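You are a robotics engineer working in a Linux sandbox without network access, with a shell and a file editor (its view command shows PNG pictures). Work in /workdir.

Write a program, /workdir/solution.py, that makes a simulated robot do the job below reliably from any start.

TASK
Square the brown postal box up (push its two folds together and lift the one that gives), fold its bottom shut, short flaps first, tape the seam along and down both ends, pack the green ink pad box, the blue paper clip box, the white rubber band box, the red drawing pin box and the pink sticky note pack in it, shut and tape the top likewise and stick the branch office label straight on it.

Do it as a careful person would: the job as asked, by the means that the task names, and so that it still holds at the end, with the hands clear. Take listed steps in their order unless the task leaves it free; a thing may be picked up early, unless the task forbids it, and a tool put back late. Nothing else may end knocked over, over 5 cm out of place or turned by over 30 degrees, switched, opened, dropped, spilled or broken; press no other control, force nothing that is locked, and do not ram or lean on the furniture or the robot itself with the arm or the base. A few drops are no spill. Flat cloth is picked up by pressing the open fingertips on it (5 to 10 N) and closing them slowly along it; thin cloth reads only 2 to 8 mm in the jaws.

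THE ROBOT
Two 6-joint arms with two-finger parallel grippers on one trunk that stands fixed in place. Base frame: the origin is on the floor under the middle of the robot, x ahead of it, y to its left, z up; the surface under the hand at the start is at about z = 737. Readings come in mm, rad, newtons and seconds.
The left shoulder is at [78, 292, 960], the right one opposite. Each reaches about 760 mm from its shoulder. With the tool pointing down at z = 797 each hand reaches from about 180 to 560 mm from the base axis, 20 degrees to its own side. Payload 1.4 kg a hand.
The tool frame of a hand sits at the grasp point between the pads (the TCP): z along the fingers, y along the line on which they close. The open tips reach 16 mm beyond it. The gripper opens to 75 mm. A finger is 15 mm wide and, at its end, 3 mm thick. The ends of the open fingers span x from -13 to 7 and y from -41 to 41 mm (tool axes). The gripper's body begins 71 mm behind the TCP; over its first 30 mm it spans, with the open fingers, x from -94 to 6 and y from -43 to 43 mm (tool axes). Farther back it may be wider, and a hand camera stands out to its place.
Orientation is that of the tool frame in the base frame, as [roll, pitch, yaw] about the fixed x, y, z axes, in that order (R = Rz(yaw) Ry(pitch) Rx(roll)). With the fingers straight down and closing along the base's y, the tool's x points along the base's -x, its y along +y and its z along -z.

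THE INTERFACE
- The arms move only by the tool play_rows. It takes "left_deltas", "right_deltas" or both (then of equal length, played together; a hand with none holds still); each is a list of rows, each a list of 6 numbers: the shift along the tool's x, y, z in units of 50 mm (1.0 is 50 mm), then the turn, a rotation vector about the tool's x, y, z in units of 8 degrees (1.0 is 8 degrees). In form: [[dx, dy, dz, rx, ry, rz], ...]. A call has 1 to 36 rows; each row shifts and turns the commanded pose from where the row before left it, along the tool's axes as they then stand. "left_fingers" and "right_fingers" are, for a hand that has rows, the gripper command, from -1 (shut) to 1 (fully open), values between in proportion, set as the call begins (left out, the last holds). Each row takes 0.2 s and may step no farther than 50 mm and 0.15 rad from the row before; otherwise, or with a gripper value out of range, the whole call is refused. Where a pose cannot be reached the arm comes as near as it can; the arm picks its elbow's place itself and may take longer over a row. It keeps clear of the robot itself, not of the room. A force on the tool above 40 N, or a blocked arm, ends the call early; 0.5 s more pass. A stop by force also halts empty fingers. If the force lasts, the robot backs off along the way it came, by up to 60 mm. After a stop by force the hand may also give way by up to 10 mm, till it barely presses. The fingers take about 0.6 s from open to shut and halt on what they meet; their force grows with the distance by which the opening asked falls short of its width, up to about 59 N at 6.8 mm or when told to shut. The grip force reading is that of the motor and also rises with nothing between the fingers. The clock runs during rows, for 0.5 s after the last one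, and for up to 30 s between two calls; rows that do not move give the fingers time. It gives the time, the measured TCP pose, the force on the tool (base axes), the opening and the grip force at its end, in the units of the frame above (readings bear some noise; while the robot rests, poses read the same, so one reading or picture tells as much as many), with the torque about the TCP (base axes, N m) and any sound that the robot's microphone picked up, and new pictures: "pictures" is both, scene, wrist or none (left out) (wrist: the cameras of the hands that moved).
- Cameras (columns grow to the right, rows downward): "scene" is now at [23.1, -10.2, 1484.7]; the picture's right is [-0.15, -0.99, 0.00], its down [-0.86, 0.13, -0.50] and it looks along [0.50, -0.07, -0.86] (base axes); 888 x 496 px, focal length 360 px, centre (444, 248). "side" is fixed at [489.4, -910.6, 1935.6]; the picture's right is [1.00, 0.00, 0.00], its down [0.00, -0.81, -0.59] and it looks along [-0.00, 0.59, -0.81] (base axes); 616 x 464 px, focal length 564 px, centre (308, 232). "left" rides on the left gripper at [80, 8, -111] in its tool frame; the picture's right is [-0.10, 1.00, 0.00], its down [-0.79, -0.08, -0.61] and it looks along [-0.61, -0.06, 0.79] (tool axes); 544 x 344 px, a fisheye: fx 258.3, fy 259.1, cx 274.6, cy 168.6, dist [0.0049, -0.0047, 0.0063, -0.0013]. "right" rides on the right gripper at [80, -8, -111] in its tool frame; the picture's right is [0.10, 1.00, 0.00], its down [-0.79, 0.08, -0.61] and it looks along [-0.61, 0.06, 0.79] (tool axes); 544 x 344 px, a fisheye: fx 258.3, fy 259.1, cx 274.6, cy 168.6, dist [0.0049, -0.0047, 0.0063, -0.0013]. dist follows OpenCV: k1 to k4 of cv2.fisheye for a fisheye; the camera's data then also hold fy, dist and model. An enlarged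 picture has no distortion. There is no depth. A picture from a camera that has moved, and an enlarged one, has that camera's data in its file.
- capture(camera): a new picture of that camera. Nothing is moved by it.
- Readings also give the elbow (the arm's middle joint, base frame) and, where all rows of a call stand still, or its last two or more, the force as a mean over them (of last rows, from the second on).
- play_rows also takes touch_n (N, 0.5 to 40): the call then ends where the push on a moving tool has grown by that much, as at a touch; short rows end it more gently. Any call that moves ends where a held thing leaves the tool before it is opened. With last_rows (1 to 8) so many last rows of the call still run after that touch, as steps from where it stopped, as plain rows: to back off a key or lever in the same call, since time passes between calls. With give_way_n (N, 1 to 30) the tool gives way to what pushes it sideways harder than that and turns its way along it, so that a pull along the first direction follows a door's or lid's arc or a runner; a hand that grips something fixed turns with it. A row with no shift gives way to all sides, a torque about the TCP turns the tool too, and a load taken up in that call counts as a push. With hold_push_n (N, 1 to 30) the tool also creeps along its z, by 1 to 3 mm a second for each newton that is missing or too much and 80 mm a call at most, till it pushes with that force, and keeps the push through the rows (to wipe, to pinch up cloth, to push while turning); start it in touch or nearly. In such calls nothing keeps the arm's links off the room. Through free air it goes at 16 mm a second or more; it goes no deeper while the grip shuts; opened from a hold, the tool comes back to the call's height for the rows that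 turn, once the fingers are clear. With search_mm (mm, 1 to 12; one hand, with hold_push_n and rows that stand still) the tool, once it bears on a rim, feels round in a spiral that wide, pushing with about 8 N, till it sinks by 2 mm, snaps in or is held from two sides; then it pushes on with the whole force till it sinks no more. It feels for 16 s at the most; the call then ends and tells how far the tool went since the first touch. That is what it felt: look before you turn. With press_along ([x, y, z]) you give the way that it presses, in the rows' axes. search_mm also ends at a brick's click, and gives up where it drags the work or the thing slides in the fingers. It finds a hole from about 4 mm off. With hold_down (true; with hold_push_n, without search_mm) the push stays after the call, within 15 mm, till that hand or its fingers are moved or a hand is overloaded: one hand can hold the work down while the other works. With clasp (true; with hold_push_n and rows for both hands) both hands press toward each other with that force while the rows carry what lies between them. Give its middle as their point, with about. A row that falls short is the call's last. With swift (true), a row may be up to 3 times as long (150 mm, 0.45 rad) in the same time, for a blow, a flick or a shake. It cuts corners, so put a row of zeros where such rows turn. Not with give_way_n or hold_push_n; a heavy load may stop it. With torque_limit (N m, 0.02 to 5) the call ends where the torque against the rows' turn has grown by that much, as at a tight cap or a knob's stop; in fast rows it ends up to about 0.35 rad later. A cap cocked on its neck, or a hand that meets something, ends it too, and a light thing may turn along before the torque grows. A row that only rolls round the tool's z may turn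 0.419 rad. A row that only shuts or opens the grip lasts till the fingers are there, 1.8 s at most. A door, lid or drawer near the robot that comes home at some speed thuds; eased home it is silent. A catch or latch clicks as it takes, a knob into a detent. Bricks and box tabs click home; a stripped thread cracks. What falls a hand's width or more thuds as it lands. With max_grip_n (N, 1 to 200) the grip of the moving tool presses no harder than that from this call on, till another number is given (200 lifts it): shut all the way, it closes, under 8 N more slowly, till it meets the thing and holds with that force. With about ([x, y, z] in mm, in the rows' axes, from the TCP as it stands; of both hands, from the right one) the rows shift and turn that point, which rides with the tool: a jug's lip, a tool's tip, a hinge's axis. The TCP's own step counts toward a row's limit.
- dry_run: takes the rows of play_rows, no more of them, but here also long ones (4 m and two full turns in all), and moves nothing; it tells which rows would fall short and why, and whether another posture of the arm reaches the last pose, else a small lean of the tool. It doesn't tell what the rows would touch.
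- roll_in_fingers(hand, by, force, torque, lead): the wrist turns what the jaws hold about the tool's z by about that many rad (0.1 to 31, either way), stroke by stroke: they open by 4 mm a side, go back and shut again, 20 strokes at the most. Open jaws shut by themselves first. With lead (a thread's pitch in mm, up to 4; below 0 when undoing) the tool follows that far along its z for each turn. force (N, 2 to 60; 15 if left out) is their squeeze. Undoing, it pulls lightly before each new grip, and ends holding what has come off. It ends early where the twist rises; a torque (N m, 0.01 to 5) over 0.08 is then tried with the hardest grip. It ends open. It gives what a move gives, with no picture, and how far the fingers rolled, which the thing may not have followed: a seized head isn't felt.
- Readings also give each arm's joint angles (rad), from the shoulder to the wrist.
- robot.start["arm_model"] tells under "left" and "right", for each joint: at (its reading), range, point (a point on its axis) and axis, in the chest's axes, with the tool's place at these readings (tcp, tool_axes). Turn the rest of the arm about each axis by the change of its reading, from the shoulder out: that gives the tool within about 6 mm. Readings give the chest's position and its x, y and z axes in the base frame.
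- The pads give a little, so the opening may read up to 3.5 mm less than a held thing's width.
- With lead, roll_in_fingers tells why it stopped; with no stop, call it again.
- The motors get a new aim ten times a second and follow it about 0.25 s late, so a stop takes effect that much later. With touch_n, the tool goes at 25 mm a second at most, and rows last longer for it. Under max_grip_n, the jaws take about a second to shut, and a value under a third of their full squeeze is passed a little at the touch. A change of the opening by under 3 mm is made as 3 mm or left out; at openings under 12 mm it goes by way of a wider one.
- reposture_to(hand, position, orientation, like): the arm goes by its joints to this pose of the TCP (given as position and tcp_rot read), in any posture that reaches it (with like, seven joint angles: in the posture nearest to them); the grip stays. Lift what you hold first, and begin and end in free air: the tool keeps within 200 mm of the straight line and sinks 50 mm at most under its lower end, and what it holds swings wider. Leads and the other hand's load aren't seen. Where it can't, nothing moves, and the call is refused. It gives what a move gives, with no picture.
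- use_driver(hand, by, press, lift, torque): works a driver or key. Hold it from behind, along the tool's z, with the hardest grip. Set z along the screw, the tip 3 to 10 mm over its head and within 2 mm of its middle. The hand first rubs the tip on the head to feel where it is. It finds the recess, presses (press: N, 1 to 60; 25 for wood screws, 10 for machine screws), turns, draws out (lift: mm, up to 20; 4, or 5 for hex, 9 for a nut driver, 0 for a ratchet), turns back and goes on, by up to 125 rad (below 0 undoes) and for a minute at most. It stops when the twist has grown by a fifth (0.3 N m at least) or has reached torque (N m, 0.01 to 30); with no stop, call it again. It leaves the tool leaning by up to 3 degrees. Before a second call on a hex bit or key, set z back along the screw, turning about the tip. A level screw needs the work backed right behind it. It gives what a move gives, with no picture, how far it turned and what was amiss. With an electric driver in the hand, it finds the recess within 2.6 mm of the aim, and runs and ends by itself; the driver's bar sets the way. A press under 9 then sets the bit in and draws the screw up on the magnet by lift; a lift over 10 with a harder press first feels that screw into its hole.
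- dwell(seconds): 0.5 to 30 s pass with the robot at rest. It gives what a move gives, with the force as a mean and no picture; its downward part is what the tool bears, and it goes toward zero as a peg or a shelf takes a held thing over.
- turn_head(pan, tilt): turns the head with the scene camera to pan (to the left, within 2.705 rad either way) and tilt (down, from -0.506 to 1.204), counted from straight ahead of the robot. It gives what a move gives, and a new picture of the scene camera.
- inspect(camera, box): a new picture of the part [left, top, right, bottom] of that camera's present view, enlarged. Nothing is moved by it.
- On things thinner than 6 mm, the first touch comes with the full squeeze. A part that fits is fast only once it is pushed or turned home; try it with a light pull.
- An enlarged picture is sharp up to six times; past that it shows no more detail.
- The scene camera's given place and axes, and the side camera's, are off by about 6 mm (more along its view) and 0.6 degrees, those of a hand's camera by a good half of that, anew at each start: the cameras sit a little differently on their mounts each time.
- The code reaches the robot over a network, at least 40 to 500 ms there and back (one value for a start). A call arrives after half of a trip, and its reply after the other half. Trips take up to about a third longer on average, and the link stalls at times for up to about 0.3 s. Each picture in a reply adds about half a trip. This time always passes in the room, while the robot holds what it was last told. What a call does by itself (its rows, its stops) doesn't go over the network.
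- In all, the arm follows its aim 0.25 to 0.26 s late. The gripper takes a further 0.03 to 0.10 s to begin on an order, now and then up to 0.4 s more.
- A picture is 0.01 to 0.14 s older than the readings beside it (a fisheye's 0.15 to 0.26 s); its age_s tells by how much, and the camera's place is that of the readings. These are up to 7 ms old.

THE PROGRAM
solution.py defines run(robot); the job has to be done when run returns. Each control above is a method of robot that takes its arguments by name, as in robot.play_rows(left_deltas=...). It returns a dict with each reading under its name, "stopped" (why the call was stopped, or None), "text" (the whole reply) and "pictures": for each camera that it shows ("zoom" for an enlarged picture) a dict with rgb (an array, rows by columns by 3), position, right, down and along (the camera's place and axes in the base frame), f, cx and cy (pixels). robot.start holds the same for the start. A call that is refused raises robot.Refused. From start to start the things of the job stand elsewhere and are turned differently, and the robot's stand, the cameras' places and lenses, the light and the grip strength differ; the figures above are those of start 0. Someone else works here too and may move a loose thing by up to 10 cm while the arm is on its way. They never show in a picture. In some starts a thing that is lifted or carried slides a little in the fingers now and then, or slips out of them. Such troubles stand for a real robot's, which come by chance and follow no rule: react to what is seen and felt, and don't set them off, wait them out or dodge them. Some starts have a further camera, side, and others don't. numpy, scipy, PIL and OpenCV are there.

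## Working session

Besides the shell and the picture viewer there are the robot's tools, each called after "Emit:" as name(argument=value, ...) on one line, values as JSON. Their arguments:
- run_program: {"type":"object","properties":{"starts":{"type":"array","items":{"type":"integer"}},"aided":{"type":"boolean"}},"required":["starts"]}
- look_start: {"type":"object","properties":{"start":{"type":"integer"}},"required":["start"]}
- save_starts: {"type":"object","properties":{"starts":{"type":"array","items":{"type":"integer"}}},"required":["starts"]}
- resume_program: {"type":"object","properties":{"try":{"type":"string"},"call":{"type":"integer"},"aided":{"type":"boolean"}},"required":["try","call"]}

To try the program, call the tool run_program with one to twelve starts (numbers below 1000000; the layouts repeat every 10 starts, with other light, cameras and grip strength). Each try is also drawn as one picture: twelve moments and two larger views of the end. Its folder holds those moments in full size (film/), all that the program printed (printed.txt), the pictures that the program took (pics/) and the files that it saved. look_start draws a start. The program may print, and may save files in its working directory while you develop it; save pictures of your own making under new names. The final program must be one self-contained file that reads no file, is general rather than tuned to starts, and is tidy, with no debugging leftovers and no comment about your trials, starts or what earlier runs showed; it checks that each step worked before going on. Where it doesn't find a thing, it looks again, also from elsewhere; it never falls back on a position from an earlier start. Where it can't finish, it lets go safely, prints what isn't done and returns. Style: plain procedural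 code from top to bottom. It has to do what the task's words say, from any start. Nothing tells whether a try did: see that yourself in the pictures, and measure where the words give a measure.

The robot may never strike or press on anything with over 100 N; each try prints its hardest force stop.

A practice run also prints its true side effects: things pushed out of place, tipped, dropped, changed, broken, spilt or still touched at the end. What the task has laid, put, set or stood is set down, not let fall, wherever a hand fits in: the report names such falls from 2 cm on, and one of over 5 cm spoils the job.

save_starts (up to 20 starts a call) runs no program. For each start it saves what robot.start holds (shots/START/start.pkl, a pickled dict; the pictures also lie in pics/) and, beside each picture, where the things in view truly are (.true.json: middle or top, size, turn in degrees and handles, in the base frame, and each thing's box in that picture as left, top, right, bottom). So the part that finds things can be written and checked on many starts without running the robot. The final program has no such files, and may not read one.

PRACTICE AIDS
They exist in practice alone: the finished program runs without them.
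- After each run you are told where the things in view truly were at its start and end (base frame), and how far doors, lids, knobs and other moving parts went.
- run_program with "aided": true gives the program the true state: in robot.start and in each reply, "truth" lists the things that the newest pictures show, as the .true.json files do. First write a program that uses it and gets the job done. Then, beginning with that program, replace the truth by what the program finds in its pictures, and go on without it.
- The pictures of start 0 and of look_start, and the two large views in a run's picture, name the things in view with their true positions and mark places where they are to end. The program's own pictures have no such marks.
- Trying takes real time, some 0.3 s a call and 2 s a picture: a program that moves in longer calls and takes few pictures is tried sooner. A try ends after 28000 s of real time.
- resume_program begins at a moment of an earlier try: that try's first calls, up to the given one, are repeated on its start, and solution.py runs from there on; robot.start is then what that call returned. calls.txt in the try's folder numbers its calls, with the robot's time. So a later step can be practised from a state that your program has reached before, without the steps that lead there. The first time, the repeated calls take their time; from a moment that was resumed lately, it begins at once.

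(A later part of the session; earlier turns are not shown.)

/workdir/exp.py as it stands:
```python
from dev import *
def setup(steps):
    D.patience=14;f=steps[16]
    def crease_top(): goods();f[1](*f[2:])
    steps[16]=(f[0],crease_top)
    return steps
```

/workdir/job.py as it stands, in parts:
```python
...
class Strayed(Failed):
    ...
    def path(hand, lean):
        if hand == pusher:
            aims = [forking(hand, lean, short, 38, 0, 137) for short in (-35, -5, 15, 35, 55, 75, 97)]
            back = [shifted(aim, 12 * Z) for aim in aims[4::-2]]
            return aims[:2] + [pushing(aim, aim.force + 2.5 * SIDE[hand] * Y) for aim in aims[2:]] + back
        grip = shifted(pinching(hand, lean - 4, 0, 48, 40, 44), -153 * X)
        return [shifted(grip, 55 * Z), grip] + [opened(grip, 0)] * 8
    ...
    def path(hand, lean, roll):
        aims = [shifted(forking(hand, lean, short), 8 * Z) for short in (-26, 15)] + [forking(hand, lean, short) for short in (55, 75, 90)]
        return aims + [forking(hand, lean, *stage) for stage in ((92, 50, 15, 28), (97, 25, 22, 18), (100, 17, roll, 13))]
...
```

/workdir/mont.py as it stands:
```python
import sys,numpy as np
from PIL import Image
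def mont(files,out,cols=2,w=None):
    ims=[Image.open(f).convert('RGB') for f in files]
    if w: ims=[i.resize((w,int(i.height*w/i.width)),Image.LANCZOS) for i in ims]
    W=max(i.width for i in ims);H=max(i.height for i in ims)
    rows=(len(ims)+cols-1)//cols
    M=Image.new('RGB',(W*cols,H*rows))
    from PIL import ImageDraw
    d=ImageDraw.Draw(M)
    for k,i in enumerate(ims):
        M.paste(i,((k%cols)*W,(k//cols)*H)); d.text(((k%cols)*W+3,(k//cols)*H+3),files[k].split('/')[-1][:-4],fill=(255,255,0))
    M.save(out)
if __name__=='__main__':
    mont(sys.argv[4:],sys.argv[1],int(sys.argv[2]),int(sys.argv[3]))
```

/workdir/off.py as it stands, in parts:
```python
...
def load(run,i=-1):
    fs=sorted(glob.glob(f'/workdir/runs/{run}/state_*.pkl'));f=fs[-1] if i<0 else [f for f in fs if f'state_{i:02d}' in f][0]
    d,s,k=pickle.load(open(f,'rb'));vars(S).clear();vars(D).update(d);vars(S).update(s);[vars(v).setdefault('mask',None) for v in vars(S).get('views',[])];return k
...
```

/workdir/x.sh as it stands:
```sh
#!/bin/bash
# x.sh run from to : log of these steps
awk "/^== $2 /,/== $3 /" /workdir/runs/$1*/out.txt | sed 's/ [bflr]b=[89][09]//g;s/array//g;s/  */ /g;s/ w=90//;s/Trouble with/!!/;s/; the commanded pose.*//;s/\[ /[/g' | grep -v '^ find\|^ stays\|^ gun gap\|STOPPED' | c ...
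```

```bash
cd /workdir && ls runs/110_start125/*.png | tr '\n' ' '; cat dev.py | sed -n 1,200p
```

```text
runs/110_start125/032_35.png runs/110_start125/035_98.png runs/110_start125/037_alone.png runs/110_start125/039_over.png runs/110_start125/048_raised.png runs/110_start125/061_push.png runs/110_start125/075_push.png runs/110_start125/084_short.png runs/110_start125/088_rolled.png runs/110_start125/096_near.png runs/110_start125/106_held.png runs/110_start125/109_far.png runs/110_start125/119_carried.png runs/110_start125/130_carried.png runs/110_start125/140_carried.png runs/110_start125/173_held.png runs/110_start125/177_trouble.png runs/110_start125/197_carried.png runs/110_start125/215_held.png runs/110_start125/219_half.png runs/110_start125/226_taped.png runs/110_start125/237_trouble.png runs/110_start125/255_held.png runs/110_start125/259_half.png runs/110_start125/265_trouble.png runs/110_start125/290_held.png runs/110_start125/294_half.png runs/110_start125/300_trouble.png runs/110_start125/324_held.png runs/110_start125/328_half.png runs/110_start125/334_trouble.png runs/110_start125/358_held.png runs/110_start125/362_half.png runs/110_start125/368_trouble.png runs/110_start125/film.png """dev harness: runs job.STEPS with truth logging, state pickles (auto resume) and hooks from exp.py"""
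import sys,os,glob,pickle,contextlib,traceback,shutil,time,copy
import job
from job import *
from PIL import Image
np.set_printoptions(precision=1,suppress=True,linewidth=220)
D=SimpleNamespace(n=0,T={},k=0,heard=[],t=0)
class Proxy:
    def __init__(s,r): s.r=r;s.start=r.start;s.Refused=r.Refused
    def __getattr__(s,name):
        def f(**k):
            r=getattr(s.r,name)(**k);D.n+=1;note(r)
            if r.get('stopped'): print(D.n,'STOPPED',r['stopped'])
            odd=[l for l in r['text'].split('\n') if 'reach' in l or 'short' in l or 'clear' in l]
            if odd: print(D.n,'TEXT',odd)
            if r.get('heard'): D.heard.append((D.n,r['heard']))
            return r
        return f
def note(r):
    if 'time_s' in r: D.t=r['time_s'];D.m=D.n
    for t in r.get('truth',[]) or []: D.T[t['name'].replace('brown postal box ','')]=dict(t,n=D.n)
def save(i):
    pickle.dump((vars(D),{k:v for k,v in vars(S).items() if k!='robot' and (k!='views' or i==1)},i),open(f'state_{i:02d}_{D.n}_t{D.t}.pkl','wb'))
def main(robot):
    import exp
    P=Proxy(robot);first=0;t=robot.start.get('time_s',1)
    if t>0:
        fs=[f for f in glob.glob('/workdir/runs/*/state_*_t*.pkl') if abs(float(f.split('_t')[-1][:-4])-t)<.06]
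        for f in sorted(fs,key=os.path.getmtime)[::-1]:
            d,s,first=pickle.load(open(f,'rb'))
            if 'left_position' not in robot.start or norm(vec(*s['reply']['left_position'])-robot.start['left_position'])<3: break
        vars(D).update(d);D.n=getattr(D,'m',D.n-1);S.box_seen=None;S.heard='';S.gun_taken=True;S.squeeze=18;S.random=np.random.default_rng(0);vars(S).update(s);S.robot=P;D.k=0;print('resumed',f)
    else: note(robot.start);D.first=robot.start['pictures'];job.begin(P)
    steps=exp.setup(list(job.STEPS))
    for i,(name,fn,*a) in enumerate(steps):
        if i<first: continue
        if i>first: save(i)
        print(f'== {i} {fn.__name__} call {getattr(D,"m",D.n)} t {D.t}')
        if not job.carried_out(name,fn,*a): return print('GAVE UP')
    save(len(steps));print('== end call',D.m,'t',D.t)
def run(robot):
    shutil.copy('/workdir/exp.py','exp.txt');shutil.copy('/workdir/job.py','job.txt')
    with open('out.txt','w',buffering=1) as f, contextlib.redirect_stdout(f):
        try: main(robot)
        except SystemError: print('ENOUGH Error')
        except Exception: print(D.n,D.t,''.join(traceback.format_exc().splitlines(True)[7:])[-400:])
        if D.heard: print('heard',*[f"{n}:{str(h).replace(', ','').replace('rip','r')}" for n,h in D.heard][-20:])
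PARTS={'brown postal box':('centre',(0,0,-76.7)),'back wall':('centre',(0,0,76.7)),'right wall':('centre',(111.7,0,0)),'left wall':('centre',(-111.7,0,0))}
for _e,_s in (('bottom',-1),('top',1)):
    PARTS.update({f'front {_e} flap':('pivot',(0,45.5*_s,-76.7)),f'back {_e} flap':('pivot',(0,45.5*_s,76.7)),f'right {_e} flap':('pivot',(111.7,41.5*_s,0)),f'left {_e} flap':('pivot',(-111.7,41.5*_s,0))})
def boxpose(age=2):
    k=[n for n in PARTS if n in D.T and D.T[n]['n']>=D.n-age and PARTS[n][0] in D.T[n]]
    if len(k)<3: return None
    th=shear();a=np.array([PARTS[n][1] for n in k],float);b=np.array([D.T[n][PARTS[n][0]] for n in k])
    h=np.clip(a[:,2]+75,0,150);e=a[:,0]-np.clip(a[:,0],-110,110);a[:,0]+=h*cos(th)+e*(sin(th)-1);a[:,2]+=h*(sin(th)-1)-e*cos(th)
    R=Rotation.align_vectors(b-b.mean(0),a-a.mean(0))[0].as_matrix()
    return b.mean(0)-R@a.mean(0),R
def shear():
    c=[(D.T[n]['n'],180-D.T[n]['now'] if n=='back wall' else D.T[n]['now']) for n in('back wall','left wall','right wall') if n in D.T];return max(c)[1] if c else 90
def boxline(age=2):
    o=''.join(' '+''.join(w[0] for w in n.split()[:2])+'=%d'%D.T[n]['now'] for n in sorted(D.T,key=lambda n:n.split()[::-1]) if 'flap' in n and D.T[n]['n']>=D.n-age and abs(D.T[n]['now'])>2.5);b=boxpose(age)
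    if not b: return '?'+o
    d=(b[0]-S.box.place[:3]-middle(S.box)*Z)@turn(Z,S.box.place[3]);tilt=np.degrees(np.arccos(min(1,abs(b[1][2]).max())))
    return '%s yaw%+.1f'%(d,wrap(azimuth(b[1][:,0])+90-S.box.place[3],180))+(' TILT%.0f'%tilt if tilt>1.5 else '')+' w=%d'%shear()+o
def snap(name,point=None,radius=170,cam=None):
    pics=D.first;cam=cam or('side' if 'side' in pics else 'scene');point=S.box.place[:3]+(middle(S.box)+25)*Z if point is None else point
    if cam=='side' and cam not in S.view: S.view[cam]=view_of(pics[cam],cam)
    v=job.close_up(cam,point,radius);Image.fromarray(v.rgb).save(f'{D.n:03d}_{name.replace(" ","_")}.png');return v
def goods():
    b=boxpose(9)
    if b: print('  goods',*[f"{g.name[:2]}{((D.T[g.name]['centre']-b[0])@turn(Z,S.box.place[3])+vec(0,0,47.3)).round().astype(int)}" for g in GOODS if norm(D.T[g.name]['centre']-b[0])<130])
def trace(name):
    if not D.trace: return
    snap(name);print(D.n,name,boxline(0),'|',*[f'{h[0]}{(feel(h).p-S.arm[h].aim.p).round().astype(int)}F{feel(h).force.round().astype(int)}' for h in HANDS if norm(S.arm[h].aim.force)>0],roller() if S.arm['right'].load else '')
def troubled():
    D.k+=1;print(D.n,'  in',*[f.name for f in traceback.extract_tb(sys.exc_info()[2])[1:]]);trace('trouble')
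    if D.k>getattr(D,'patience',3): raise SystemError('enough')
job.troubled=troubled;job.trace=trace;D.trace=True
_fit_box=job.fit_box
def fit_box(views,*a):
    before=copy.deepcopy(S.box);r=_fit_box(views,*a)
    if hasattr(S,'robot'):
        print(D.n,'   true',boxline());pickle.dump((views,a,before,S.table,copy.deepcopy(D.T),D.n),open(f'fit_{D.n:03d}.pkl','wb'))
    return r
job.fit_box=fit_box
job.Slot.__new__.__defaults__=(0,)
def roller():
    g=D.T.get('red tape gun');b=boxpose(0)
    if not g or g['n']<D.n or not b: return ''
    ax=b[1][:,2]*np.sign(b[1][:,2]@level(S.box.place[3]));R=turn(Z,azimuth(ax));c=(g['centre']-b[0])@R;h=(g['handles'][0]-b[0])@R
    lean=atan2((h-c)[1],(h-c)[2])-10.7;G=axes(-X,-cos(lean)*Z-sin(lean)*Y);r=c+G@vec(141.5,-50.5,0)-47.3*Z
    return 'roller %.0f %.0f %.0f lean %.0f tilt %d gap %.1f'%(c[0]+(c-h)[0]*1.5,r[1],r[2],lean,g['tilt'],gap('right'))
```

```bash
cd /workdir && r=runs/110_start125; python3 mont.py v/a.png 3 520 $r/173_held.png $r/177_trouble.png $r/219_half.png $r/226_taped.png $r/259_half.png $r/265_trouble.png
```

```text
(no output)
```

View /workdir/v/a.png

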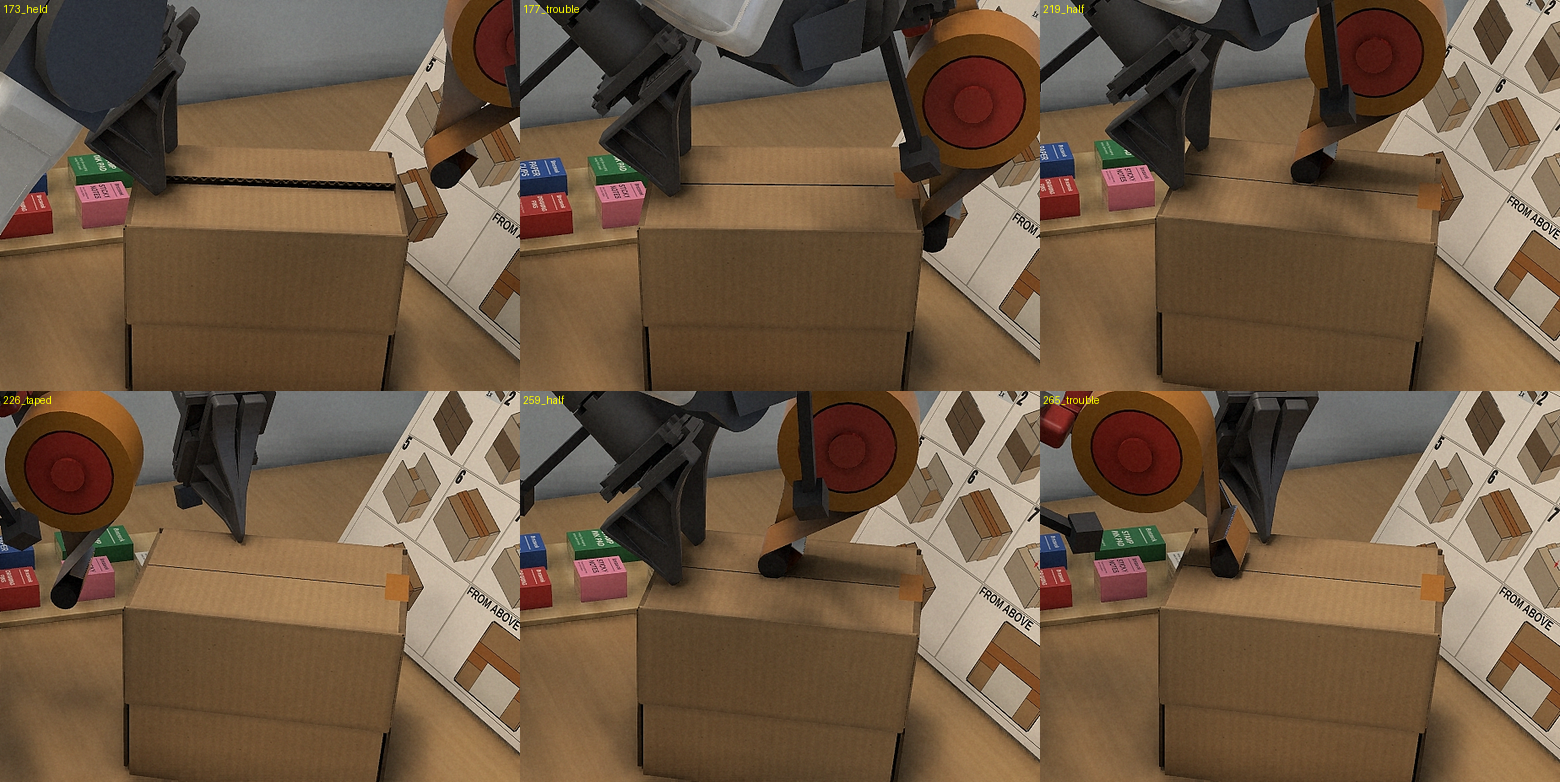

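```bash
cd /workdir && for d in runs/108_* runs/109_* runs/110_*; do python3 - $d <<'EOF'
import re,sys
t=open(sys.argv[1]+'/out.txt').read()
for b in t.split('line up')[1:]:
    b=b.split('== ')[0]
    seat=re.search(r'\] \[(.*?)\] q (\S+)',b)
    r=re.findall(r'roller (\S+) (\S+) (\S+) lean (\S+) tilt (\S+)',b)[:3]
    legs=re.findall(r'leg \[(.*?)\] (\w*)',b)
    print(sys.argv[1][-3:],' '.join('%5s'%x for x in seat[1].split()),seat[2],'|',' '.join('%3s,%2s'%(x[0],x[4]) for x in r),'| y%s z%s'%tuple(r[0][1:3]) if r else '','|',' '.join(','.join(str(int(float(x))) for x in l.split()[1:])+s[:1] for l,s in legs))
EOF
done
```

```text
110  -5.9   0.6  -1.1  -0.8 0.19 |   3,89   7,90  -8,89 | y-133 z8 | -6,-14r -6,3r -6,4r -4,6r 4,0r 1,-5s
110  -7.4  -3.8  -2.3  -7.4 0.13 |  20,95  29,97  19,95 | y-137 z11 | -3,-7 -3,4 1,34 -4,7 4,-3 2,-44
110  -1.2  -0.5  -0.6  -0.8 0.15 |  -8,89   2,91   0,90 | y-134 z6 | 1,-5r 1,2r 0,3r 0,6r 8,-1r 3,-4s
111  -3.4   0.8   2.7   2.6 0.13 |   8,90   1,90  -3,90 | y-131 z8 | -2,-13r -7,1r -1,1r -1,1r -2,0r -1,-3s
111   1.3  -0.8   0.7  -1.2 0.25 |   1,90  -2,89  -4,89 | y-135 z18 | -2,-11r -1,0r -1,0r -4,0r -2,-1r 0,-3s
112  -5.4  -1.8  -0.3   0.4 0.17 |  -2,88  -6,89 | y-133 z11 | -3,-18r -26,-6T
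112  -5.8  -1.6  -0.2   0.3 0.16 |   0,88  -2,90  -7,90 | y-127 z14 | -4,-16r -4,3r -6,4r -5,5r 4,-6r 1,-5s
113  -3.7   -1.  -1.1   0.9 0.19 |  11,90   6,91  -8,90 | y-135 z17 | -2,-16r -3,3r -1,4r -1,5r 4,-2r 1,-2s
113  -6.5  -1.2  -0.4  -0.3 0.21 |   6,90   0,90  -3,90 | y-132 z24 | 0,-8r -9,5r -4,5r -5,5r 4,0r -2,-3s
114  -3.9  -1.7  -3.4   -0. 0.18 |   1,90   5,90  -1,90 | y-132 z17 | -3,-10r -3,3r -2,3r -4,4r 0,1r -1,-4s
114  -5.4   1.1  -2.7  -0.5 0.14 |   4,90   1,90   0,90 | y-130 z12 | -1,-14r -4,-1r -3,0r -6,-1r -2,-7r -2,-5s
115  -3.2  -1.1  -0.6  -1.4 0.21 |  15,92  -6,91 | y-128 z19 | 1,-16r -22,-2 -81,7r
115   -3.  -2.9  -2.5  -2.7 0.20 |  18,93   9,91   1,91 | y-141 z17 | -2,-16r -3,3r -1,4r -1,5r -1,2r 0,-2s
115  -3.7   -4.  -0.4  -8.2 0.12 |  31,99  30,99  22,98 | y-131 z16 | 1,-8 -1,1 -1,26 -3,2 4,-4 0,-16
115  -3.7  -1.8   0.4  -0.4 0.14 |  -2,91  -0,91  -1,91 | y-136 z13 | 0,-6r 4,-4r 4,-3r 1,-2r 0,-2r 0,-2r
116  -6.5  -1.4   1.9  -0.8 0.11 |   1,90   6,91  -0,91 | y-136 z19 | -1,-7r -1,2r 0,3r -3,3r 4,0r 0,-1s
117  -3.1  -1.3  -3.6   0.9 0.15 |  -2,90   1,89  -7,90 | y-139 z18 | -8,-4r 4,-2r 6,-2r 3,1r -4,4r 1,3s
117  -6.3   0.3   -5.   0.5 0.14 |   2,90  -3,90  -6,90 | y-134 z26 | 0,3r -1,-1r 3,-1r -2,2r 0,2r 0,1s
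118  -8.8  -0.4   0.6  -3.6 0.13 |  20,95  33,96 | y-127 z16 | 45,10T
118  -0.4   0.3  -4.9   0.8 0.14 |  -6,90  -5,91  -8,91 | y-135 z13 | -3,-5r 0,0r 2,1r -2,2r 0,1r 0,2s
119  -5.5   1.4  -2.8  -1.7 0.11 |   3,91   5,91  -3,92 | y-130 z12 | -3,-7r 5,-2r 6,-1r 2,-1r -1,0r 1,1s
119  -4.4   2.2  -1.5  -1.6 0.12 |   5,91   1,90   2,91 | y-132 z22 | -2,-6r 3,-3r 1,-2r -3,0r 0,3r -1,1s
121  -4.2  -0.2   3.9   4.8 0.13 |  -1,90  23,96  28,95 | y-140 z13 | -1,-13r 0,-2 -5,6s -7,7 -4,-3r -1,-5s
121  -7.2   2.9   0.9  -1.3 0.26 |  13,91   4,90   1,89 | y-140 z23 | 3,-13r 0,-4 -6,7r -5,6r 7,-4r -1,-6s
121   -8.   2.4   0.5   -1. 0.21 |   7,90   2,91   1,90 | y-136 z17 | -1,-9r -11,2 -6,8r -8,7r 4,2r -2,-3s
122  -3.2    2.   -5.  -0.1 0.15 |   3,90   5,90  -5,90 | y-137 z13 | 0,-15r -2,-6 0,3r -1,3r 3,-1r -1,1s
122  -1.6   2.2  -4.6  -0.9 0.11 |  -3,89  -0,89  -0,89 | y-134 z17 | 1,-8r 4,-9 1,0r -4,0r 3,3r -1,0s
123   -6.   3.2    1.    0. 0.19 |   9,90  -4,90 -13,90 | y-138 z19 | 0,-13r 3,-8 1,3r -2,2r 6,1r 0,-3s
123  -7.5   -1.  -2.1  -0.3 0.18 |  -0,90   7,92  -3,90 | y-144 z21 | -2,-10r -1,0 -7,11r -6,10r 9,-1r -1,-3s
125  -8.4    1.   3.9   3.4 0.20 |  10,91 -32,93 | y-143 z24 | 0,-16r -8,0 -117,-25r
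125  -2.4   4.7    4.   9.4 0.27 |  -2,90  29,97  22,95 | y-145 z15 | 4,-12 1,-8 -4,32 -4,1 1,3 -2,-22
125   9.8   4.8    5.   8.5 0.25 |   2,90  19,95  -4,98 | y-137 z17 | 4,-11 0,-6 6,-102 0,-10 -64,58T
125   10.    5.    5.   8.7 0.22 |   2,90  19,95  -4,98 | y-141 z16 | 4,-14 4,-9 6,-102 1,-10 -61,59r
125   10.    5.    5.   8.6 0.22 |  -2,90  21,95  -3,98 | y-138 z17 | 4,-14 3,-8 6,-103 0,-11 -63,58T
125   10.   4.7    5.   8.9 0.21 |  10,94  31,98   7,99 | y-143 z21 | 4,-14 4,-9 7,-113 2,-11 -62,57T
126  -5.4  -2.2  -1.1   0.3 0.14 |  10,91   8,91  -3,91 | y-147 z17 | -2,-4r 0,1 -2,6r -3,6r 5,-2r -1,2s
127  -5.3  -0.9  -2.5   0.4 0.17 |   2,91   7,91   6,92 | y-143 z18 | -2,-3r 0,3 2,3r -4,4r 4,1r -1,3s
127  -7.6   0.9  -4.4   0.2 0.14 |  -4,90   8,91   6,91 | y-138 z21 | 0,-5r 2,-6 -4,5r -2,4r 7,3r -2,1r
128  -2.9  -0.2   1.1   0.6 0.16 |   3,89   4,91  -9,91 | y-143 z14 | -3,-6r 3,-2 2,3r 2,3r 2,2r 0,-1s
128   -4.  -0.4  -1.6   0.2 0.16 |  -0,90   3,91   1,91 | y-145 z16 | -1,-6r -1,0 0,4r -4,3r 4,3r 1,0r
129  -3.5   0.2   0.4   -3. 0.12 |  18,93   7,90  -6,90 | y-145 z12 | -3,-9r 3,-5 0,2r -2,3r 2,2r 1,-1s
129  -2.1   2.6    1.  -0.4 0.10 |   3,90   5,91   1,90 | y-145 z16 | 3,-3r 2,-4 0,2r -5,3r 6,-2r 1,-2sTraceback (most recent call last):
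  File "<stdin>", line 2, in <module>
FileNotFoundError: [Errno 2] No such file or directory: 'runs/108_start100/out.txt'
```

```bash
cd /workdir && cat src/40_camera.py src/50_fit.py
```

```text
# ---------------------------------------------------------------- pictures

CAMERA_SEAT = vec(80, 0, -111)


def view_of(picture, camera):
    """A picture with its lens and its place as read; a hand's picture also keeps the arm's posture."""
    view = SimpleNamespace(camera=camera, rgb=picture["rgb"], mask=None, centre=vec(picture["cx"], picture["cy"]),
                           focal=vec(picture["f"], picture.get("fy", picture["f"])),
                           bend=picture["dist"] if picture.get("model") == "fisheye" else None)
    view.seat = vec(*picture["position"]), axes(vec(*picture["along"]), vec(*picture["right"]))
    view.covers = [cover(hand, S.arm[hand].q[None], load=NOTHING) for hand in HANDS]
    if camera in HANDS:
        arm, (p, R) = S.arm[camera], read_pose(camera)
        view.seat = (view.seat[0] - p) @ R, R.T @ view.seat[1]
        view.meant, q = posture(camera, arm.q), read_joints(camera)
        view.q = q + sag(camera, q, arm.heading, torques(view.meant, arm.aim.p, arm.aim.force) + load_torques(camera, view.meant))
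    place_view(view, S.arm[camera].error if camera in HANDS else S.scene_error)
    return view


def place_view(view, error):
    """Work out where a picture was truly taken from."""
    p, R = view.seat[0] + error[1, :3], turn(error[1, 3:]) @ view.seat[1]
    if view.camera in HANDS:
        view.tool = posture(view.camera, view.q + error[0], error)
        p, R = view.tool.p + view.tool.R @ p, view.tool.R @ R
    view.p, view.R = p, R


def fisheye_stretch(view, angle):
    return 1 + sum(k * angle ** (2 * i + 2) for i, k in enumerate(view.bend))


def project(view, points):
    """The pixels at which points show."""
    local = (points - view.p) @ view.R
    if view.bend is None:
        scale = 1 / np.maximum(local[..., 2], 1e-3)
    else:
        aside = norm(local[..., :2]) + 1e-9
        angle = np.minimum(np.arctan2(aside, local[..., 2]), 1.7)
        scale = angle * fisheye_stretch(view, angle) / aside
    return view.centre + view.focal * local[..., :2] * scale[..., None]


def sight(view, pixels):
    """The unit rays through pixels, in the camera's own axes."""
    flat = (pixels - view.centre) / view.focal
    depth = np.ones(flat.shape[:-1])
    if view.bend is not None:
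        angle = radius = norm(flat) + 1e-9
        for _ in range(4):
            angle = radius / fisheye_stretch(view, angle)
        depth = radius / np.tan(angle)
    return unit(np.concatenate([flat, depth[..., None]], -1))


def sample(image, pixels):
    """The image's values at a two-dimensional array of pixels."""
    return cv2.remap(image, pixels.clip(-9, 9999).astype(np.float32), None, cv2.INTER_LINEAR)


def close_up(camera, point, radius):
    """A new, enlarged picture of what lies round a point."""
    whole = S.view[camera]
    size = vec(*whole.rgb.shape[1::-1])
    half = size / 2 * min(1, 2 * whole.focal[0] * radius / norm(point - whole.p) / size[1])
    middle = np.clip(project(whole, point), half, size - half)
    reply = S.robot.inspect(camera=camera, box=[int(value) for value in np.r_[middle - half, middle + half]])
    return view_of(reply["pictures"]["zoom"], camera)


def looking_at(point, reach, heading, dip, roll):
    """The aim that shows a point clear of the fingers, seen along a heading and dip, the camera on the side roll."""
    ray = cos(dip) * level(heading) - sin(dip) * Z
    return Aim(point - reach * ray, axes(ray, level(roll)) @ turn(Y, 20), at=CAMERA_SEAT)


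def resting(hand):
    pose = posture(hand, vec(-8 - 8 * SIDE[hand], -35, 125, 50, 90, 0))
    return Aim(pose.p, pose.R, at=NIL)


def look_from(goals):
    """Take the hands to these aims, an idle one out of the way, and return their pictures from there."""
    travel({**{hand: resting(hand) for hand in HANDS if not S.arm[hand].load}, **goals}, rest=4, pictures="wrist")
    for hand in goals:
        S.view[hand] = view_of(S.reply["pictures"][hand], hand)
    return [S.view[hand] for hand in goals]
# ---------------------------------------------------------------- fitting shapes to the edges in pictures

DIRECTIONS = 12
SPREADS = (7, 3, 0)  # pixels by which an edge may be missed, from the rough search to the fine one


def arm_mask(view):
    """Which pixels show an arm, or nothing."""
    if view.mask is not None:
        return view.mask
    height, width = view.rgb.shape[:2]
    rays = sight(view, np.mgrid[2:width:4, 2:height:4].T - 0.5) @ view.R.T
    mask = np.zeros(rays.shape[:2], bool)
    for hand, (centres, radii) in zip(HANDS, view.covers):
        if hand == view.camera:
            centres = (centres - view.meant.p) @ view.meant.R @ view.tool.R.T + view.tool.p
        reach = norm(centres[0] - view.p)
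        apart = reach > radii + 25
        mask |= (rays @ unit(centres[0, apart] - view.p).T > np.sqrt(1 - ((radii + 3) / reach)[apart] ** 2)).any(-1)
    rim = cv2.dilate(cv2.erode((view.rgb.max(-1) < 4).astype(np.uint8), np.ones((5, 5))), np.ones((15, 15)))
    view.mask = (cv2.resize(mask.astype(np.uint8), (width, height)) | rim) > 0
    return view.mask


def edge_maps(view):
    """For each spread and direction, how much each pixel speaks for an edge (above 0) or against one."""
    tone = cv2.GaussianBlur(np.log(view.rgb + np.float32(15)), (0, 0), 1.1)
    slope = {order: cv2.Sobel(tone, -1, *order, scale=sum(order) / 8) for order in ((1, 0), (0, 1), (2, 0), (1, 1), (0, 2))}
    steps = []
    for angle in np.arange(DIRECTIONS) * 180 / DIRECTIONS:
        c, s, (v, u) = float(cos(angle)), float(sin(angle)), np.mgrid[-5:6, -5:6]
        streak = np.exp(-(u * c + v * s) ** 2 / 30 - (v * c - u * s) ** 2 / 0.5)
        step = cv2.filter2D(slope[0, 1] * c - slope[1, 0] * s, -1, streak)
        line = cv2.filter2D(slope[0, 2] * c * c - slope[1, 1] * 2 * c * s + slope[2, 0] * s * s, -1, streak)
        steps.append(np.sqrt(cv2.transform(step * step + 2.5 * line * line, np.ones((1, 3)))))
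    peak = cv2.dilate(np.max(steps, 0), np.ones((5, 5))) + 1e-6
    shown = ~arm_mask(view)
    grain = 2 * np.percentile(peak[shown], 35) if shown.any() else 1
    clear = (np.array(steps) / peak) ** 3 * peak**2 / (peak**2 + grain**2) * shown
    maps = []
    for spread in SPREADS:
        disc = cv2.getStructuringElement(cv2.MORPH_ELLIPSE, (spread + 1 + spread % 2,) * 2)
        layers = np.array([cv2.GaussianBlur(cv2.dilate(layer, disc), (0, 0), 0.5 + spread / 3) for layer in clear])
        maps.append(((layers - cv2.blur(layers.mean(0), (31, 31)) - 0.1) * shown).astype(np.float32))
    return maps


def placed(faces, values):
    """Shapes set down at the x, y, z and yaw that begin each row of values."""
    turns = turn(Z, values[:, 3:4]).transpose(0, 2, 1)
    return (faces.reshape(len(faces), -1, 3) @ turns + values[:, None, :3]).reshape(len(values), *faces.shape[1:])


def hidden(view, points, faces):
    """Which points lie behind one of the rectangular faces."""
    sides = faces[:, [1, 3]] - faces[:, :1]
    normal = unit(np.cross(sides[:, 0], sides[:, 1]))
    rays = unit(points - view.p)[..., None, :]
    depth = dot(faces[:, 0] - view.p, normal) / (dot(rays, normal) + 1e-9)
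    shares = dot((view.p + rays * depth[..., None] - faces[:, 0])[..., None, :], sides) / dot(sides, sides)
    return ((abs(shares - 0.5) < 0.52).all(-1) & (depth > 0) & (depth < norm(points - view.p)[..., None] - 8)).any(-1)


def edge_support(views, maps, shape, around, count):
    """A measure of how well the edges of a shape, as far as they show at the values around, lie on the pictures' edges."""
    shares = ((np.arange(count) + 0.5) / count)[:, None]

    def edges(values):
        faces = placed(shape(values[:, 4:]), values)
        return faces, faces.reshape(len(faces), -1, 1, 3), (np.roll(faces, 1, 2) - faces).reshape(len(faces), -1, 1, 3)

    faces, starts, runs = edges(around[None])
    points = (starts + runs * shares)[0]
    weights = [~hidden(view, points, faces[0]) * norm(runs[0]) for view in views]

    def support(values):
        _, starts, runs = edges(values)
        total = seen = 0
        for view, layers, weight in zip(views, maps, weights):
            used = weight.any(1)
            pixels = project(view, starts[:, used] + runs[:, used] * shares)
            layer = np.round(azimuth(np.gradient(pixels, axis=2)) * DIRECTIONS / 180) % DIRECTIONS
            inside = (pixels[..., 1] > 0) & (pixels[..., 1] < layers.shape[1] - 1)
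            pixels[..., 1] += layer * layers.shape[1]
            marks = sample(layers.reshape(-1, layers.shape[2]), pixels.reshape(len(values), -1, 2)) * inside.reshape(len(values), -1)
            total, seen = total + marks @ weight[used].ravel(), seen + (marks != 0) @ weight[used].ravel()
        return total / count, total / (seen + 100 * count)

    return support


# The support is summed over all edges that should show, and the quality is its mean.
Fit = namedtuple("Fit", "values support quality")


def fit(views, shape, guess, leeway, tries=6000):
    """The values (x, y, z, yaw, then the shape's own) within guess +- leeway that fit best, and how well they fit."""
    random = np.random.default_rng(0)
    maps = list(zip(*[edge_maps(view) for view in views]))
    stride = np.minimum(leeway / 2, np.r_[6, 6, 4, 3, [8] * (len(guess) - 4)])
    pool = guess + leeway * random.uniform(-1, 1, (tries, len(guess))) * random.choice([0.15, 0.4, 1, 1], (tries, 1))
    pool = pool[np.argsort(-edge_support(views, maps[0], shape, guess, 4)(pool)[0])]
    results = []
    while len(pool) and len(results) < 6:
        values, sway = pool[0], stride
        pool = pool[(abs(pool - values)[:, :4] > 2 * stride[:4] + 1).any(1)]
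        for spread in (0, 1, 2):
            support = edge_support(views, maps[spread], shape, values, 5 + 2 * spread)
            for _ in range(4):
                trials = np.clip(values + sway * random.normal(size=(70, len(guess))), guess - leeway, guess + leeway)
                elite = trials[np.argsort(-support(trials)[0])[:8]]
                values, sway = elite.mean(0), (sway + elite.std(0)) / 2
        results.append(Fit(values, *np.ravel(support(values[None]))))
    return max(results, key=lambda result: result.support)
```

```bash
cd /workdir && cat src/80_label.py; ./x.sh 110_start123 23 end 230
```

```text
# ---------------------------------------------------------------- labelling
# Aims are in the label's frame. It is taken by the end that overhangs its feeder.

def label_grip(heading, roll, dip):
    point = vec(-41 - min(abs(heading) / 6, 7), -20 * sin(heading) ** 3, LABEL_HEIGHT + 1)
    return Aim(point, turn(Y, dip) @ pointing(heading, 0, roll), NIL, TIP - 3 * X, 30)


def dip_of(grip):
    """By how much a grip bends the label's end up."""
    return np.degrees(np.arccos(abs(grip.R[2, 1])))


def peeling(grip):
    return [shifted(grip, vec(-32, 0, 12)), grip] + [opened(shifted(grip, vec(x, 0, z)), 0) for x, z in ((0, 25), (-10, 60), (-20, 130))]


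def laying(grip):
    """The label's free end comes down first; the fingers then slide off the other end."""
    slopes = np.linspace(dip_of(grip) + 14, dip_of(grip) / 3.5, 3)
    down = [opened(shifted(grip, vec(96 * (1 - cos(slope)), 0, 96 * sin(slope))), 0) for slope in slopes]
    return [over(down[0], 35), *down] + [opened(shifted(down[-1], vec(x, 0, z)), 10) for x, z in ((0, 0), (-32, 0), (-36, 25))]


def hanging_label(grip):
    """The label's two halves as they droop from the fingers, in the tool's frame."""
    slopes = dip_of(grip) + vec(8, 21)[:, None]
    spine = np.cumsum([NIL, *(57 - grip.p[0]) / 2 * (cos(slopes) * X - sin(slopes) * Z)], 0)
    return np.array([(a - 38 * Y, b - 38 * Y, b + 38 * Y, a + 38 * Y) for a, b in zip(spine, spine[1:])]) @ grip.R + grip.at


def dabbing(place, tool, along, across):
    """Shut fingertips press on spots all over the label, from its free end on."""
    spots = [(35, 8), *itertools.product(np.linspace(49, -49, along), np.linspace(28, -28, across))]
    return [Aim(spot_on(place, vec(x, y, LABEL_HEIGHT + 1)), tool, -6 * Z, TIP + 5 * X, 0) for x, y in spots]


def label_place(box, spin=90):
    """The label goes lengthwise on the far flap."""
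    return np.r_[spot_on(box.place, vec(34, 0, 95 - LABEL_HEIGHT)), box.place[3] + spin]


def plan_labelling(box):
    """The ways of laying the label and of pressing it down; the choice is the grips in taking and in laying it."""
    def picking(grip):
        plan = rate(paths_on(S.place[LABEL.name], {"right": peeling(grip)}), (LABEL.name, "box"), grip)
        return plan._replace(ease=min(plan.ease, room_beside(box_solid(box), plan.paths)))

    def putting(grip, place):
        plan = rate(paths_on(place, {"right": laying(grip)}), ("box",), (place, grip))
        return plan._replace(ease=min(plan.ease, room_beside(box_solid(box), plan.paths) + 12))

    def plan(*style):
        grips = [label_grip(*style, dip) for dip in (24, 34, 44, 52)]
        places = [label_place(box, spin) for spin in (90, -90)]
        pick, put = easiest(map(picking, grips)), easiest(itertools.starmap(putting, itertools.product(grips, places)))
        if min(pick.ease, put.ease) < -4:
            return Plan(min(pick.ease, put.ease), {})
        dabs = (dabbing(put.choice[0], pointing(*pose), 2, 2) for pose in by_preference((-60, -30, -90, 0, -120, 30), (55, 42, 30)))
        dab = easiest(rate({"left": aims, "right": put.paths["right"][3:4] + [resting("right")] * 4}, ("box",)) for aims in dabs)
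        S.style = style, dip_of(pick.choice), dip_of(put.choice[1]), put.choice[0][3] - box.place[3]  # DEV
        return Plan(min(pick.ease, put.ease, dab.ease), {**dab.paths, **put.paths}, (pick.choice, put.choice[1]))
    # Coming from the side, the fingers' broad backs have to face away from the feeder.
    styles = itertools.product(sorted(range(-77, 78, 7), key=abs), (90, -90))
    return easiest(plan(heading, roll) for heading, roll in styles if heading * roll < 45 * 90)


def take_label():
    look_for(LABEL, "right")
    look_at_box()
    bring_box(azimuth(S.home) + 15, plan_labelling, enough=0)
    _, S.labelling, (first_grip, grip) = feasible(plan_labelling(S.box))
    print("   style", S.style)  # DEV
    reach_for(LABEL, "right", first_grip, peeling(first_grip)[0].p - first_grip.p + 45 * Z)
    way = [aim_on(S.place[LABEL.name], aim) for aim in peeling(first_grip)]
    move({"right": way[:2]}, mm=10)
    settle("right")
    fingers("right", 0, rows=5, max_grip_n=200)
    corners = hanging_label(grip)[:, 1:3].reshape(-1, 3)
    S.arm["right"].load = Load(LABEL, grip, 0, NIL, np.c_[corners, [15] * len(corners)])
    move({"right": way[2:]}, mm=8)


def whiteness(views, points):
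    """How much these points look like the label's paper, in the view that shows them best."""
    papers = [cv2.dilate(np.float32(likeness(view, WHITE) * ~arm_mask(view)), np.ones((7, 7))) for view in views]
    return max(sample(paper, project(view, points[None])).mean() for view, paper in zip(views, papers))


def lay_label():
    arm = S.arm["right"]
    if not arm.load:
        take_label()
    faces, way, pressing = hanging_label(arm.load.grip), S.labelling["right"], S.labelling["left"][0]
    travel({"right": way[0], "left": resting("left")}, pace=0.7)
    tool = feel("right", NIL)
    blank = tool.p + (0.8 * faces[:, 1:3] + 0.2 * faces.mean((0, 1))).reshape(-1, 3) @ tool.R.T
    views = [close_up("scene", blank.mean(0), 130)]
    with contextlib.suppress(Failed):  # where the left hand has no room, the scene camera's picture has to do
        views += look_at({"left": blank.mean(0)}, 220)
    values, _, quality = seat_in_jaws(views, faces, vec(10, 10, 10, 20))
    print("   label seat", values[4:], "q %.2f white %.2f" % (quality, whiteness(views, blank)))  # DEV
    S.label_views = views, tool, arm.load.grip  # DEV
    trace("label")  # DEV
    if whiteness(views, blank) < 0.3:
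        arm.load = None
        raise Failed("the label is not in the fingers")
    way = [reseated(aim, values[4:] * (quality > 0.25 and abs(values[7]) > 2)) for aim in way]
    move({"right": way[:4]}, mm=7)
    arm.load = None
    with contextlib.suppress(Failed):  # the free end sticks by now, pressed or not
        travel({"left": over(pressing, 50)}, rest=0)
        move({"left": [over(pressing, 0), pressing]}, mm=10)
    move({"right": way[4:5]}, rest=2)
    move({"right": way[5:]}, mm=7)
    move({"left": [over(S.arm["left"].aim, rise) for rise in (0, 40)]})


def check_label():
    """See that the label lies straight on the box; returns its place."""
    for attempt in range(3):
        centre = spot_on(label_place(S.box), LABEL_HEIGHT * Z)
        views = look_at({hand: centre for hand in HANDS}, 300, attempt) + [close_up("scene", centre, 220)]
        place = find(LABEL, views, label_place(S.box)[:3], 70) if fit_box(views, RIGID) else None
        trace("labelled")  # DEV
        if place is not None and abs(wrap(place[3] - S.box.place[3], 90)) < 10:
            return place
    raise Failed("the label is not seen to lie straight on the box")


def press_label():
    place = check_label()
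    dabs = (dabbing(place, pointing(*pose), 7, 4) for pose in by_preference((-30, -60, 0, -90), (65, 55, 42, 30)))
    first, *spots = feasible(easiest(rate({"left": aims}, ("box",)) for aims in dabs)).paths["left"]
    travel({"left": over(first, 50), "right": resting("right")})
    strokes = [aim for spot in spots for aim in (over(spot, 7), over(spot, 0), spot, spot, over(spot, 7))]
    move({"left": strokes + [over(spots[-1], 50)]}, mm=20)
    check_label()
== 23 lay_label call 493 t 1451.8
 box [488 66 64 90 90 90 90 90] moved [5 7 0] q 0.32 498 true [-2.1 3.6 1.7] yaw-0.1 w=89 bt=90 ft=90 lt=90 rt=90
 style ((42, 90), np.float64(33.999999999999986), np.float64(23.999999999999957), np.float64(-90.0))
!! laying the label on: stopped in row 2 (right hand): the force on the tool passed its limit at 47 N (the readings are from after the stop)
507 in lay_label take_label fingers play
508 trouble [-2.2 3.9 1.7] yaw-0.2 w=89 bt=90 ft=90 lt=90 | 
 box [489 66 64 90 90 90 90 90] moved [0 0 0] q 0.32 514 true [-2.2 3.9 1.8] yaw-0.1 w=89 bt=90 ft=90 lt=90 rt=90
 style ((42, 90), np.float64(33.999999999999986), np.float64(23.999999999999957), np.float64(-90.0))
!! laying the label on: stopped in row 1 (right hand): the force on the tool passed its limit at 61 N (the readings are from after the stop)
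521 in lay_label take_label fingers play
522 trouble [-2.3 4.1 1.7] yaw-0.2 w=89 bt=90 ft=90 lt=90 | 
!! laying the label on: the branch office label was not found.
530 in lay_label take_label look_for
531 trouble [-2.3 4.1 1.7] yaw-0.2 w=89 bt=90 ft=90 lt=90 | 
!! laying the label on: the branch office label was not found.
539 in lay_label take_label look_for
540 trouble [-2.3 4.1 1.7] yaw-0.2 w=89 bt=90 ft=90 lt=90 | 
 box [488 66 64 90 90 90 90 90] moved [0 0 0] q 0.31 547 true [-2. 3.9 1.8] yaw-0.1 w=89 bt=90 ft=90 lt=90 rt=90
 ease 3
 ease 3
 box [488 67 64 90 90 90 90 90] moved [0 1 0] q 0.24 549 true [-2.5 3.5 1.8] yaw-0.1 w=89 bt=90 ft=90 lt=90 rt=90
 span 4.0 span 1.2 span -1.4 span -1.1554 carried [70.9 18.6 1.8] yaw-21.6 w=89 bt=90 ft=90 lt=90 rt=90 | l[-3 -1 -5]F[0 -5 3] r[8 4 8]F[-1 8 -3] 
 box [502 134 40 90 90 90 90 90] moved [6 -4 -1] q 0.31 558 true [-2.7 2.4 1.8] yaw-0.2 w=89 bt=90 ft=90 lt=90 rt=90
 box [502 136 40 90 90 90 90 90] moved [0 2 0] q 0.30 560 true [-3.8 1.3 1.8] yaw-0.2 w=89 bt=90 ft=90 lt=90 rt=90
 span 11.6 span 9.9 span 10.1 span 9.5565 carried [51.9 49.6 1.9] yaw-23.6 w=89 bt=90 lt=89 rt=89 | l[-1 2 -5]F[-3 -6 2] r[10 -8 3]F[2 10 -3] 
 box [513 206 17 90 90 90 90 90] moved [6 -5 0] q 0.30 568 true [-3.2 0.8 1.8] yaw-0.1 w=89 bt=90 ft=90 lt=89 rt=89
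 box [513 207 17 90 90 90 90 90] moved [0 1 0] q 0.26 570 true [-3.4 -0. 1.8] yaw-0.2 w=89 bt=90 ft=90 lt=89 rt=89
 span -0.7 span -2.3 span -1.9 span -1.8575 carried [15.7 61.9 1.8] yaw-19.4 w=89 bt=90 lt=89 rt=89 | l[-6 -7 -3]F[-1 -9 2] r[4 -3 4]F[3 13 -1] 
 box [514 270 -3 90 90 90 90 90] moved [2 -3 -1] q 0.32 578 true [-3.3 -0.8 1.8] yaw+0.1 w=89 bt=90 ft=90 lt=89 rt=89
 style ((-28, -90), np.float64(51.99999999999998), np.float64(33.999999999999986), np.float64(90.0))
!! laying the label on: the branch office label was not found.
585 in lay_label take_label reach_for look_for
586 trouble [-3.3 -0.8 1.8] yaw+0.2 w=89 bt=90 ft=90 lt=89 rt=89 | 
 box [514 269 -3 90 90 90 90 90] moved [0 -2 0] q 0.32 593 true [-3.6 0.8 1.8] yaw+0.0 w=89 bt=90 ft=90 lt=89 rt=89
 style ((-28, -90), np.float64(51.99999999999998), np.float64(33.999999999999986), np.float64(90.0))
!! laying the label on: the branch office label was not found.
600 in lay_label take_label reach_for look_for
601 trouble [-3.5 0.8 1.8] yaw+0.1 w=89 bt=90 ft=90 lt=89 rt=89 | 
GAVE UP
heard 164:r 166:rrrr 171:rrr 172:rr 173:snap 456:rrsnapr 458:rrrr 463:rr 464:rrsnapr 465:snap
```

```bash
cd /workdir && r=runs/110_start123; ls $r/pics | tail -60 | grep png | tr '\n' ' '; sed -n 498,523p $r/calls.txt | tr '\n' ';'; grep -n "stays\|find" $r/out.txt | tail -22 | head -12; grep -n "LABEL\b\|LABEL_\|STICKY" src/55_things.py; python3 - <<'EOF'
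import pickle,glob,sys
sys.path.insert(0,'/workdir')
import dev
f=glob.glob('/workdir/runs/110_start123/state_23*')[0]
d,s,i=pickle.load(open(f,'rb'))
for k in d['T']:
    if 'label' in k or 'feeder' in k: print(k,d['T'][k])
print(s['place'])
EOF
```

```text
638_zoom.png 639_left.png 639_right.png 640_left.png 640_right.png 641_zoom.png 642_left.png 642_right.png 643_zoom.png 644_zoom.png 647_left.png 647_right.png 648_zoom.png 649_left.png 649_right.png 650_left.png 650_right.png 651_zoom.png 652_left.png 652_right.png 654_zoom.png 655_left.png 655_right.png 656_left.png 656_right.png 657_zoom.png 658_left.png 658_right.png 659_zoom.png 660_zoom.png 498 1464.4 s inspect;499 1471.2 s play_rows;500 1472.0 s inspect;501 1477.9 s play_rows;502 1481.5 s play_rows;503 1482.8 s play_rows;504 1484.2 s play_rows;505 1485.5 s play_rows;506 1487.0 s play_rows;507 1488.2 s reposture_to;508 1488.6 s inspect;509 1490.3 s play_rows;510 1492.5 s play_rows;511 1497.5 s play_rows;512 1498.4 s inspect;513 1503.8 s play_rows;514 1504.6 s inspect;515 1511.3 s play_rows;516 1512.2 s inspect;517 1518.8 s play_rows;518 1522.3 s play_rows;519 1523.6 s play_rows;520 1525.3 s play_rows;521 1526.4 s reposture_to;522 1526.8 s inspect;523 1528.6 s play_rows;169:   stays [ 0.8  1.7  1.9 -0.1] q 0.35
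170:   find branc [ 410.5 -370.1  752.7  -10.3] m 0.84 q 0.53
172:   find tape  [ 468.5 -209.5  745.1   -0.5] m 0.69 q 0.28
174:   find branc [ 409.3 -366.9  749.7  -10.3] m 0.80 q 0.39
177:   find branc [ 409.4 -365.6  746.7  -10.3] m 0.82 q 0.51
178:   stays [-2.9 -1.3  1.6  0.2] q 0.50
183:   find branc [ 416.8 -367.7  746.1   -9.6] m 0.85 q 0.55
186:   find branc [ 416.4 -367.   744.7   -9.2] m 0.85 q 0.56
187:   stays [-2.8 -1.   2.8 -0.7] q 0.53
192:   find branc [ 392.4 -343.1  747.7   -9.7] m 0.33 q 0.08
199:   find branc [ 303.4 -378.   741.8   27.4] m 0.56 q 0.28
200:   find branc [ 281.  -370.7  746.4  -61.1] m 0.38 q 0.17
41:LABEL_HEIGHT, FEEDER = 75, (26, 0, 118, 120, 0, 76)
42:STICKY_END = (-52, 0, 60, 126, 50, 92)  # with a wide berth, since it clings to whatever grazes it
43:LABEL_FACES = block(0, 0, 114, 76, LABEL_HEIGHT, LABEL_HEIGHT)
44:LABEL = Thing("branch office label", WHITE, LABEL_FACES, LABEL_FACES, [FEEDER, STICKY_END])
180:    if thing is LABEL:  # which end overhangs is told by how it lay before
181:        before = S.place.get(LABEL.name, np.zeros(4))[3]
270:    for thing in (GREEN_BOX, BLUE_BOX, PINK_PACK, RED_BOX, WHITE_BOX, GUN, LABEL):
277:    S.table = np.median([S.place[good.name][2] - BOARD_HEIGHT for good in GOODS] + 2 * [S.place[GUN.name][2], S.place[LABEL.name][2]])
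292:    feet += [spot_on(S.place[thing.name], np.vstack(thing.faces)) for thing in GOODS + (GUN, LABEL)]
branch office label {'name': 'branch office label', 'centre': [406.0, -366.0, 824.0], 'size': [76.0, 114.0, 0.0], 'yaw': -100.0, 'tilt': 0, 'foot_top_z': [824.0, 825.0], 'n': 494}
label feeder {'name': 'label feeder', 'centre': [432.0, -371.0, 787.0], 'size': [120.0, 118.0, 75.0], 'yaw': -100.0, 'tilt': 0, 'foot_top_z': [749.0, 824.0], 'n': 494}
{'green ink pad box': array([495.9,  40.1, 747.6,   0. ]), 'blue paper clip box': array([425.8,  79.8, 747.6,   0. ]), 'pink sticky note pack': array([437.2,  25. , 747.6,   0. ]), 'red drawing pin box': array([488.2,  96.3, 747.6,   0. ]), 'white rubber band box': array([499.7,  40.9, 747.6,   0. ]), 'tape gun': array([ 468.5, -209.5,  745.1,   -0.5]), 'branch office label': array([ 410.5, -370.1,  752.7,  -10.3])}
```

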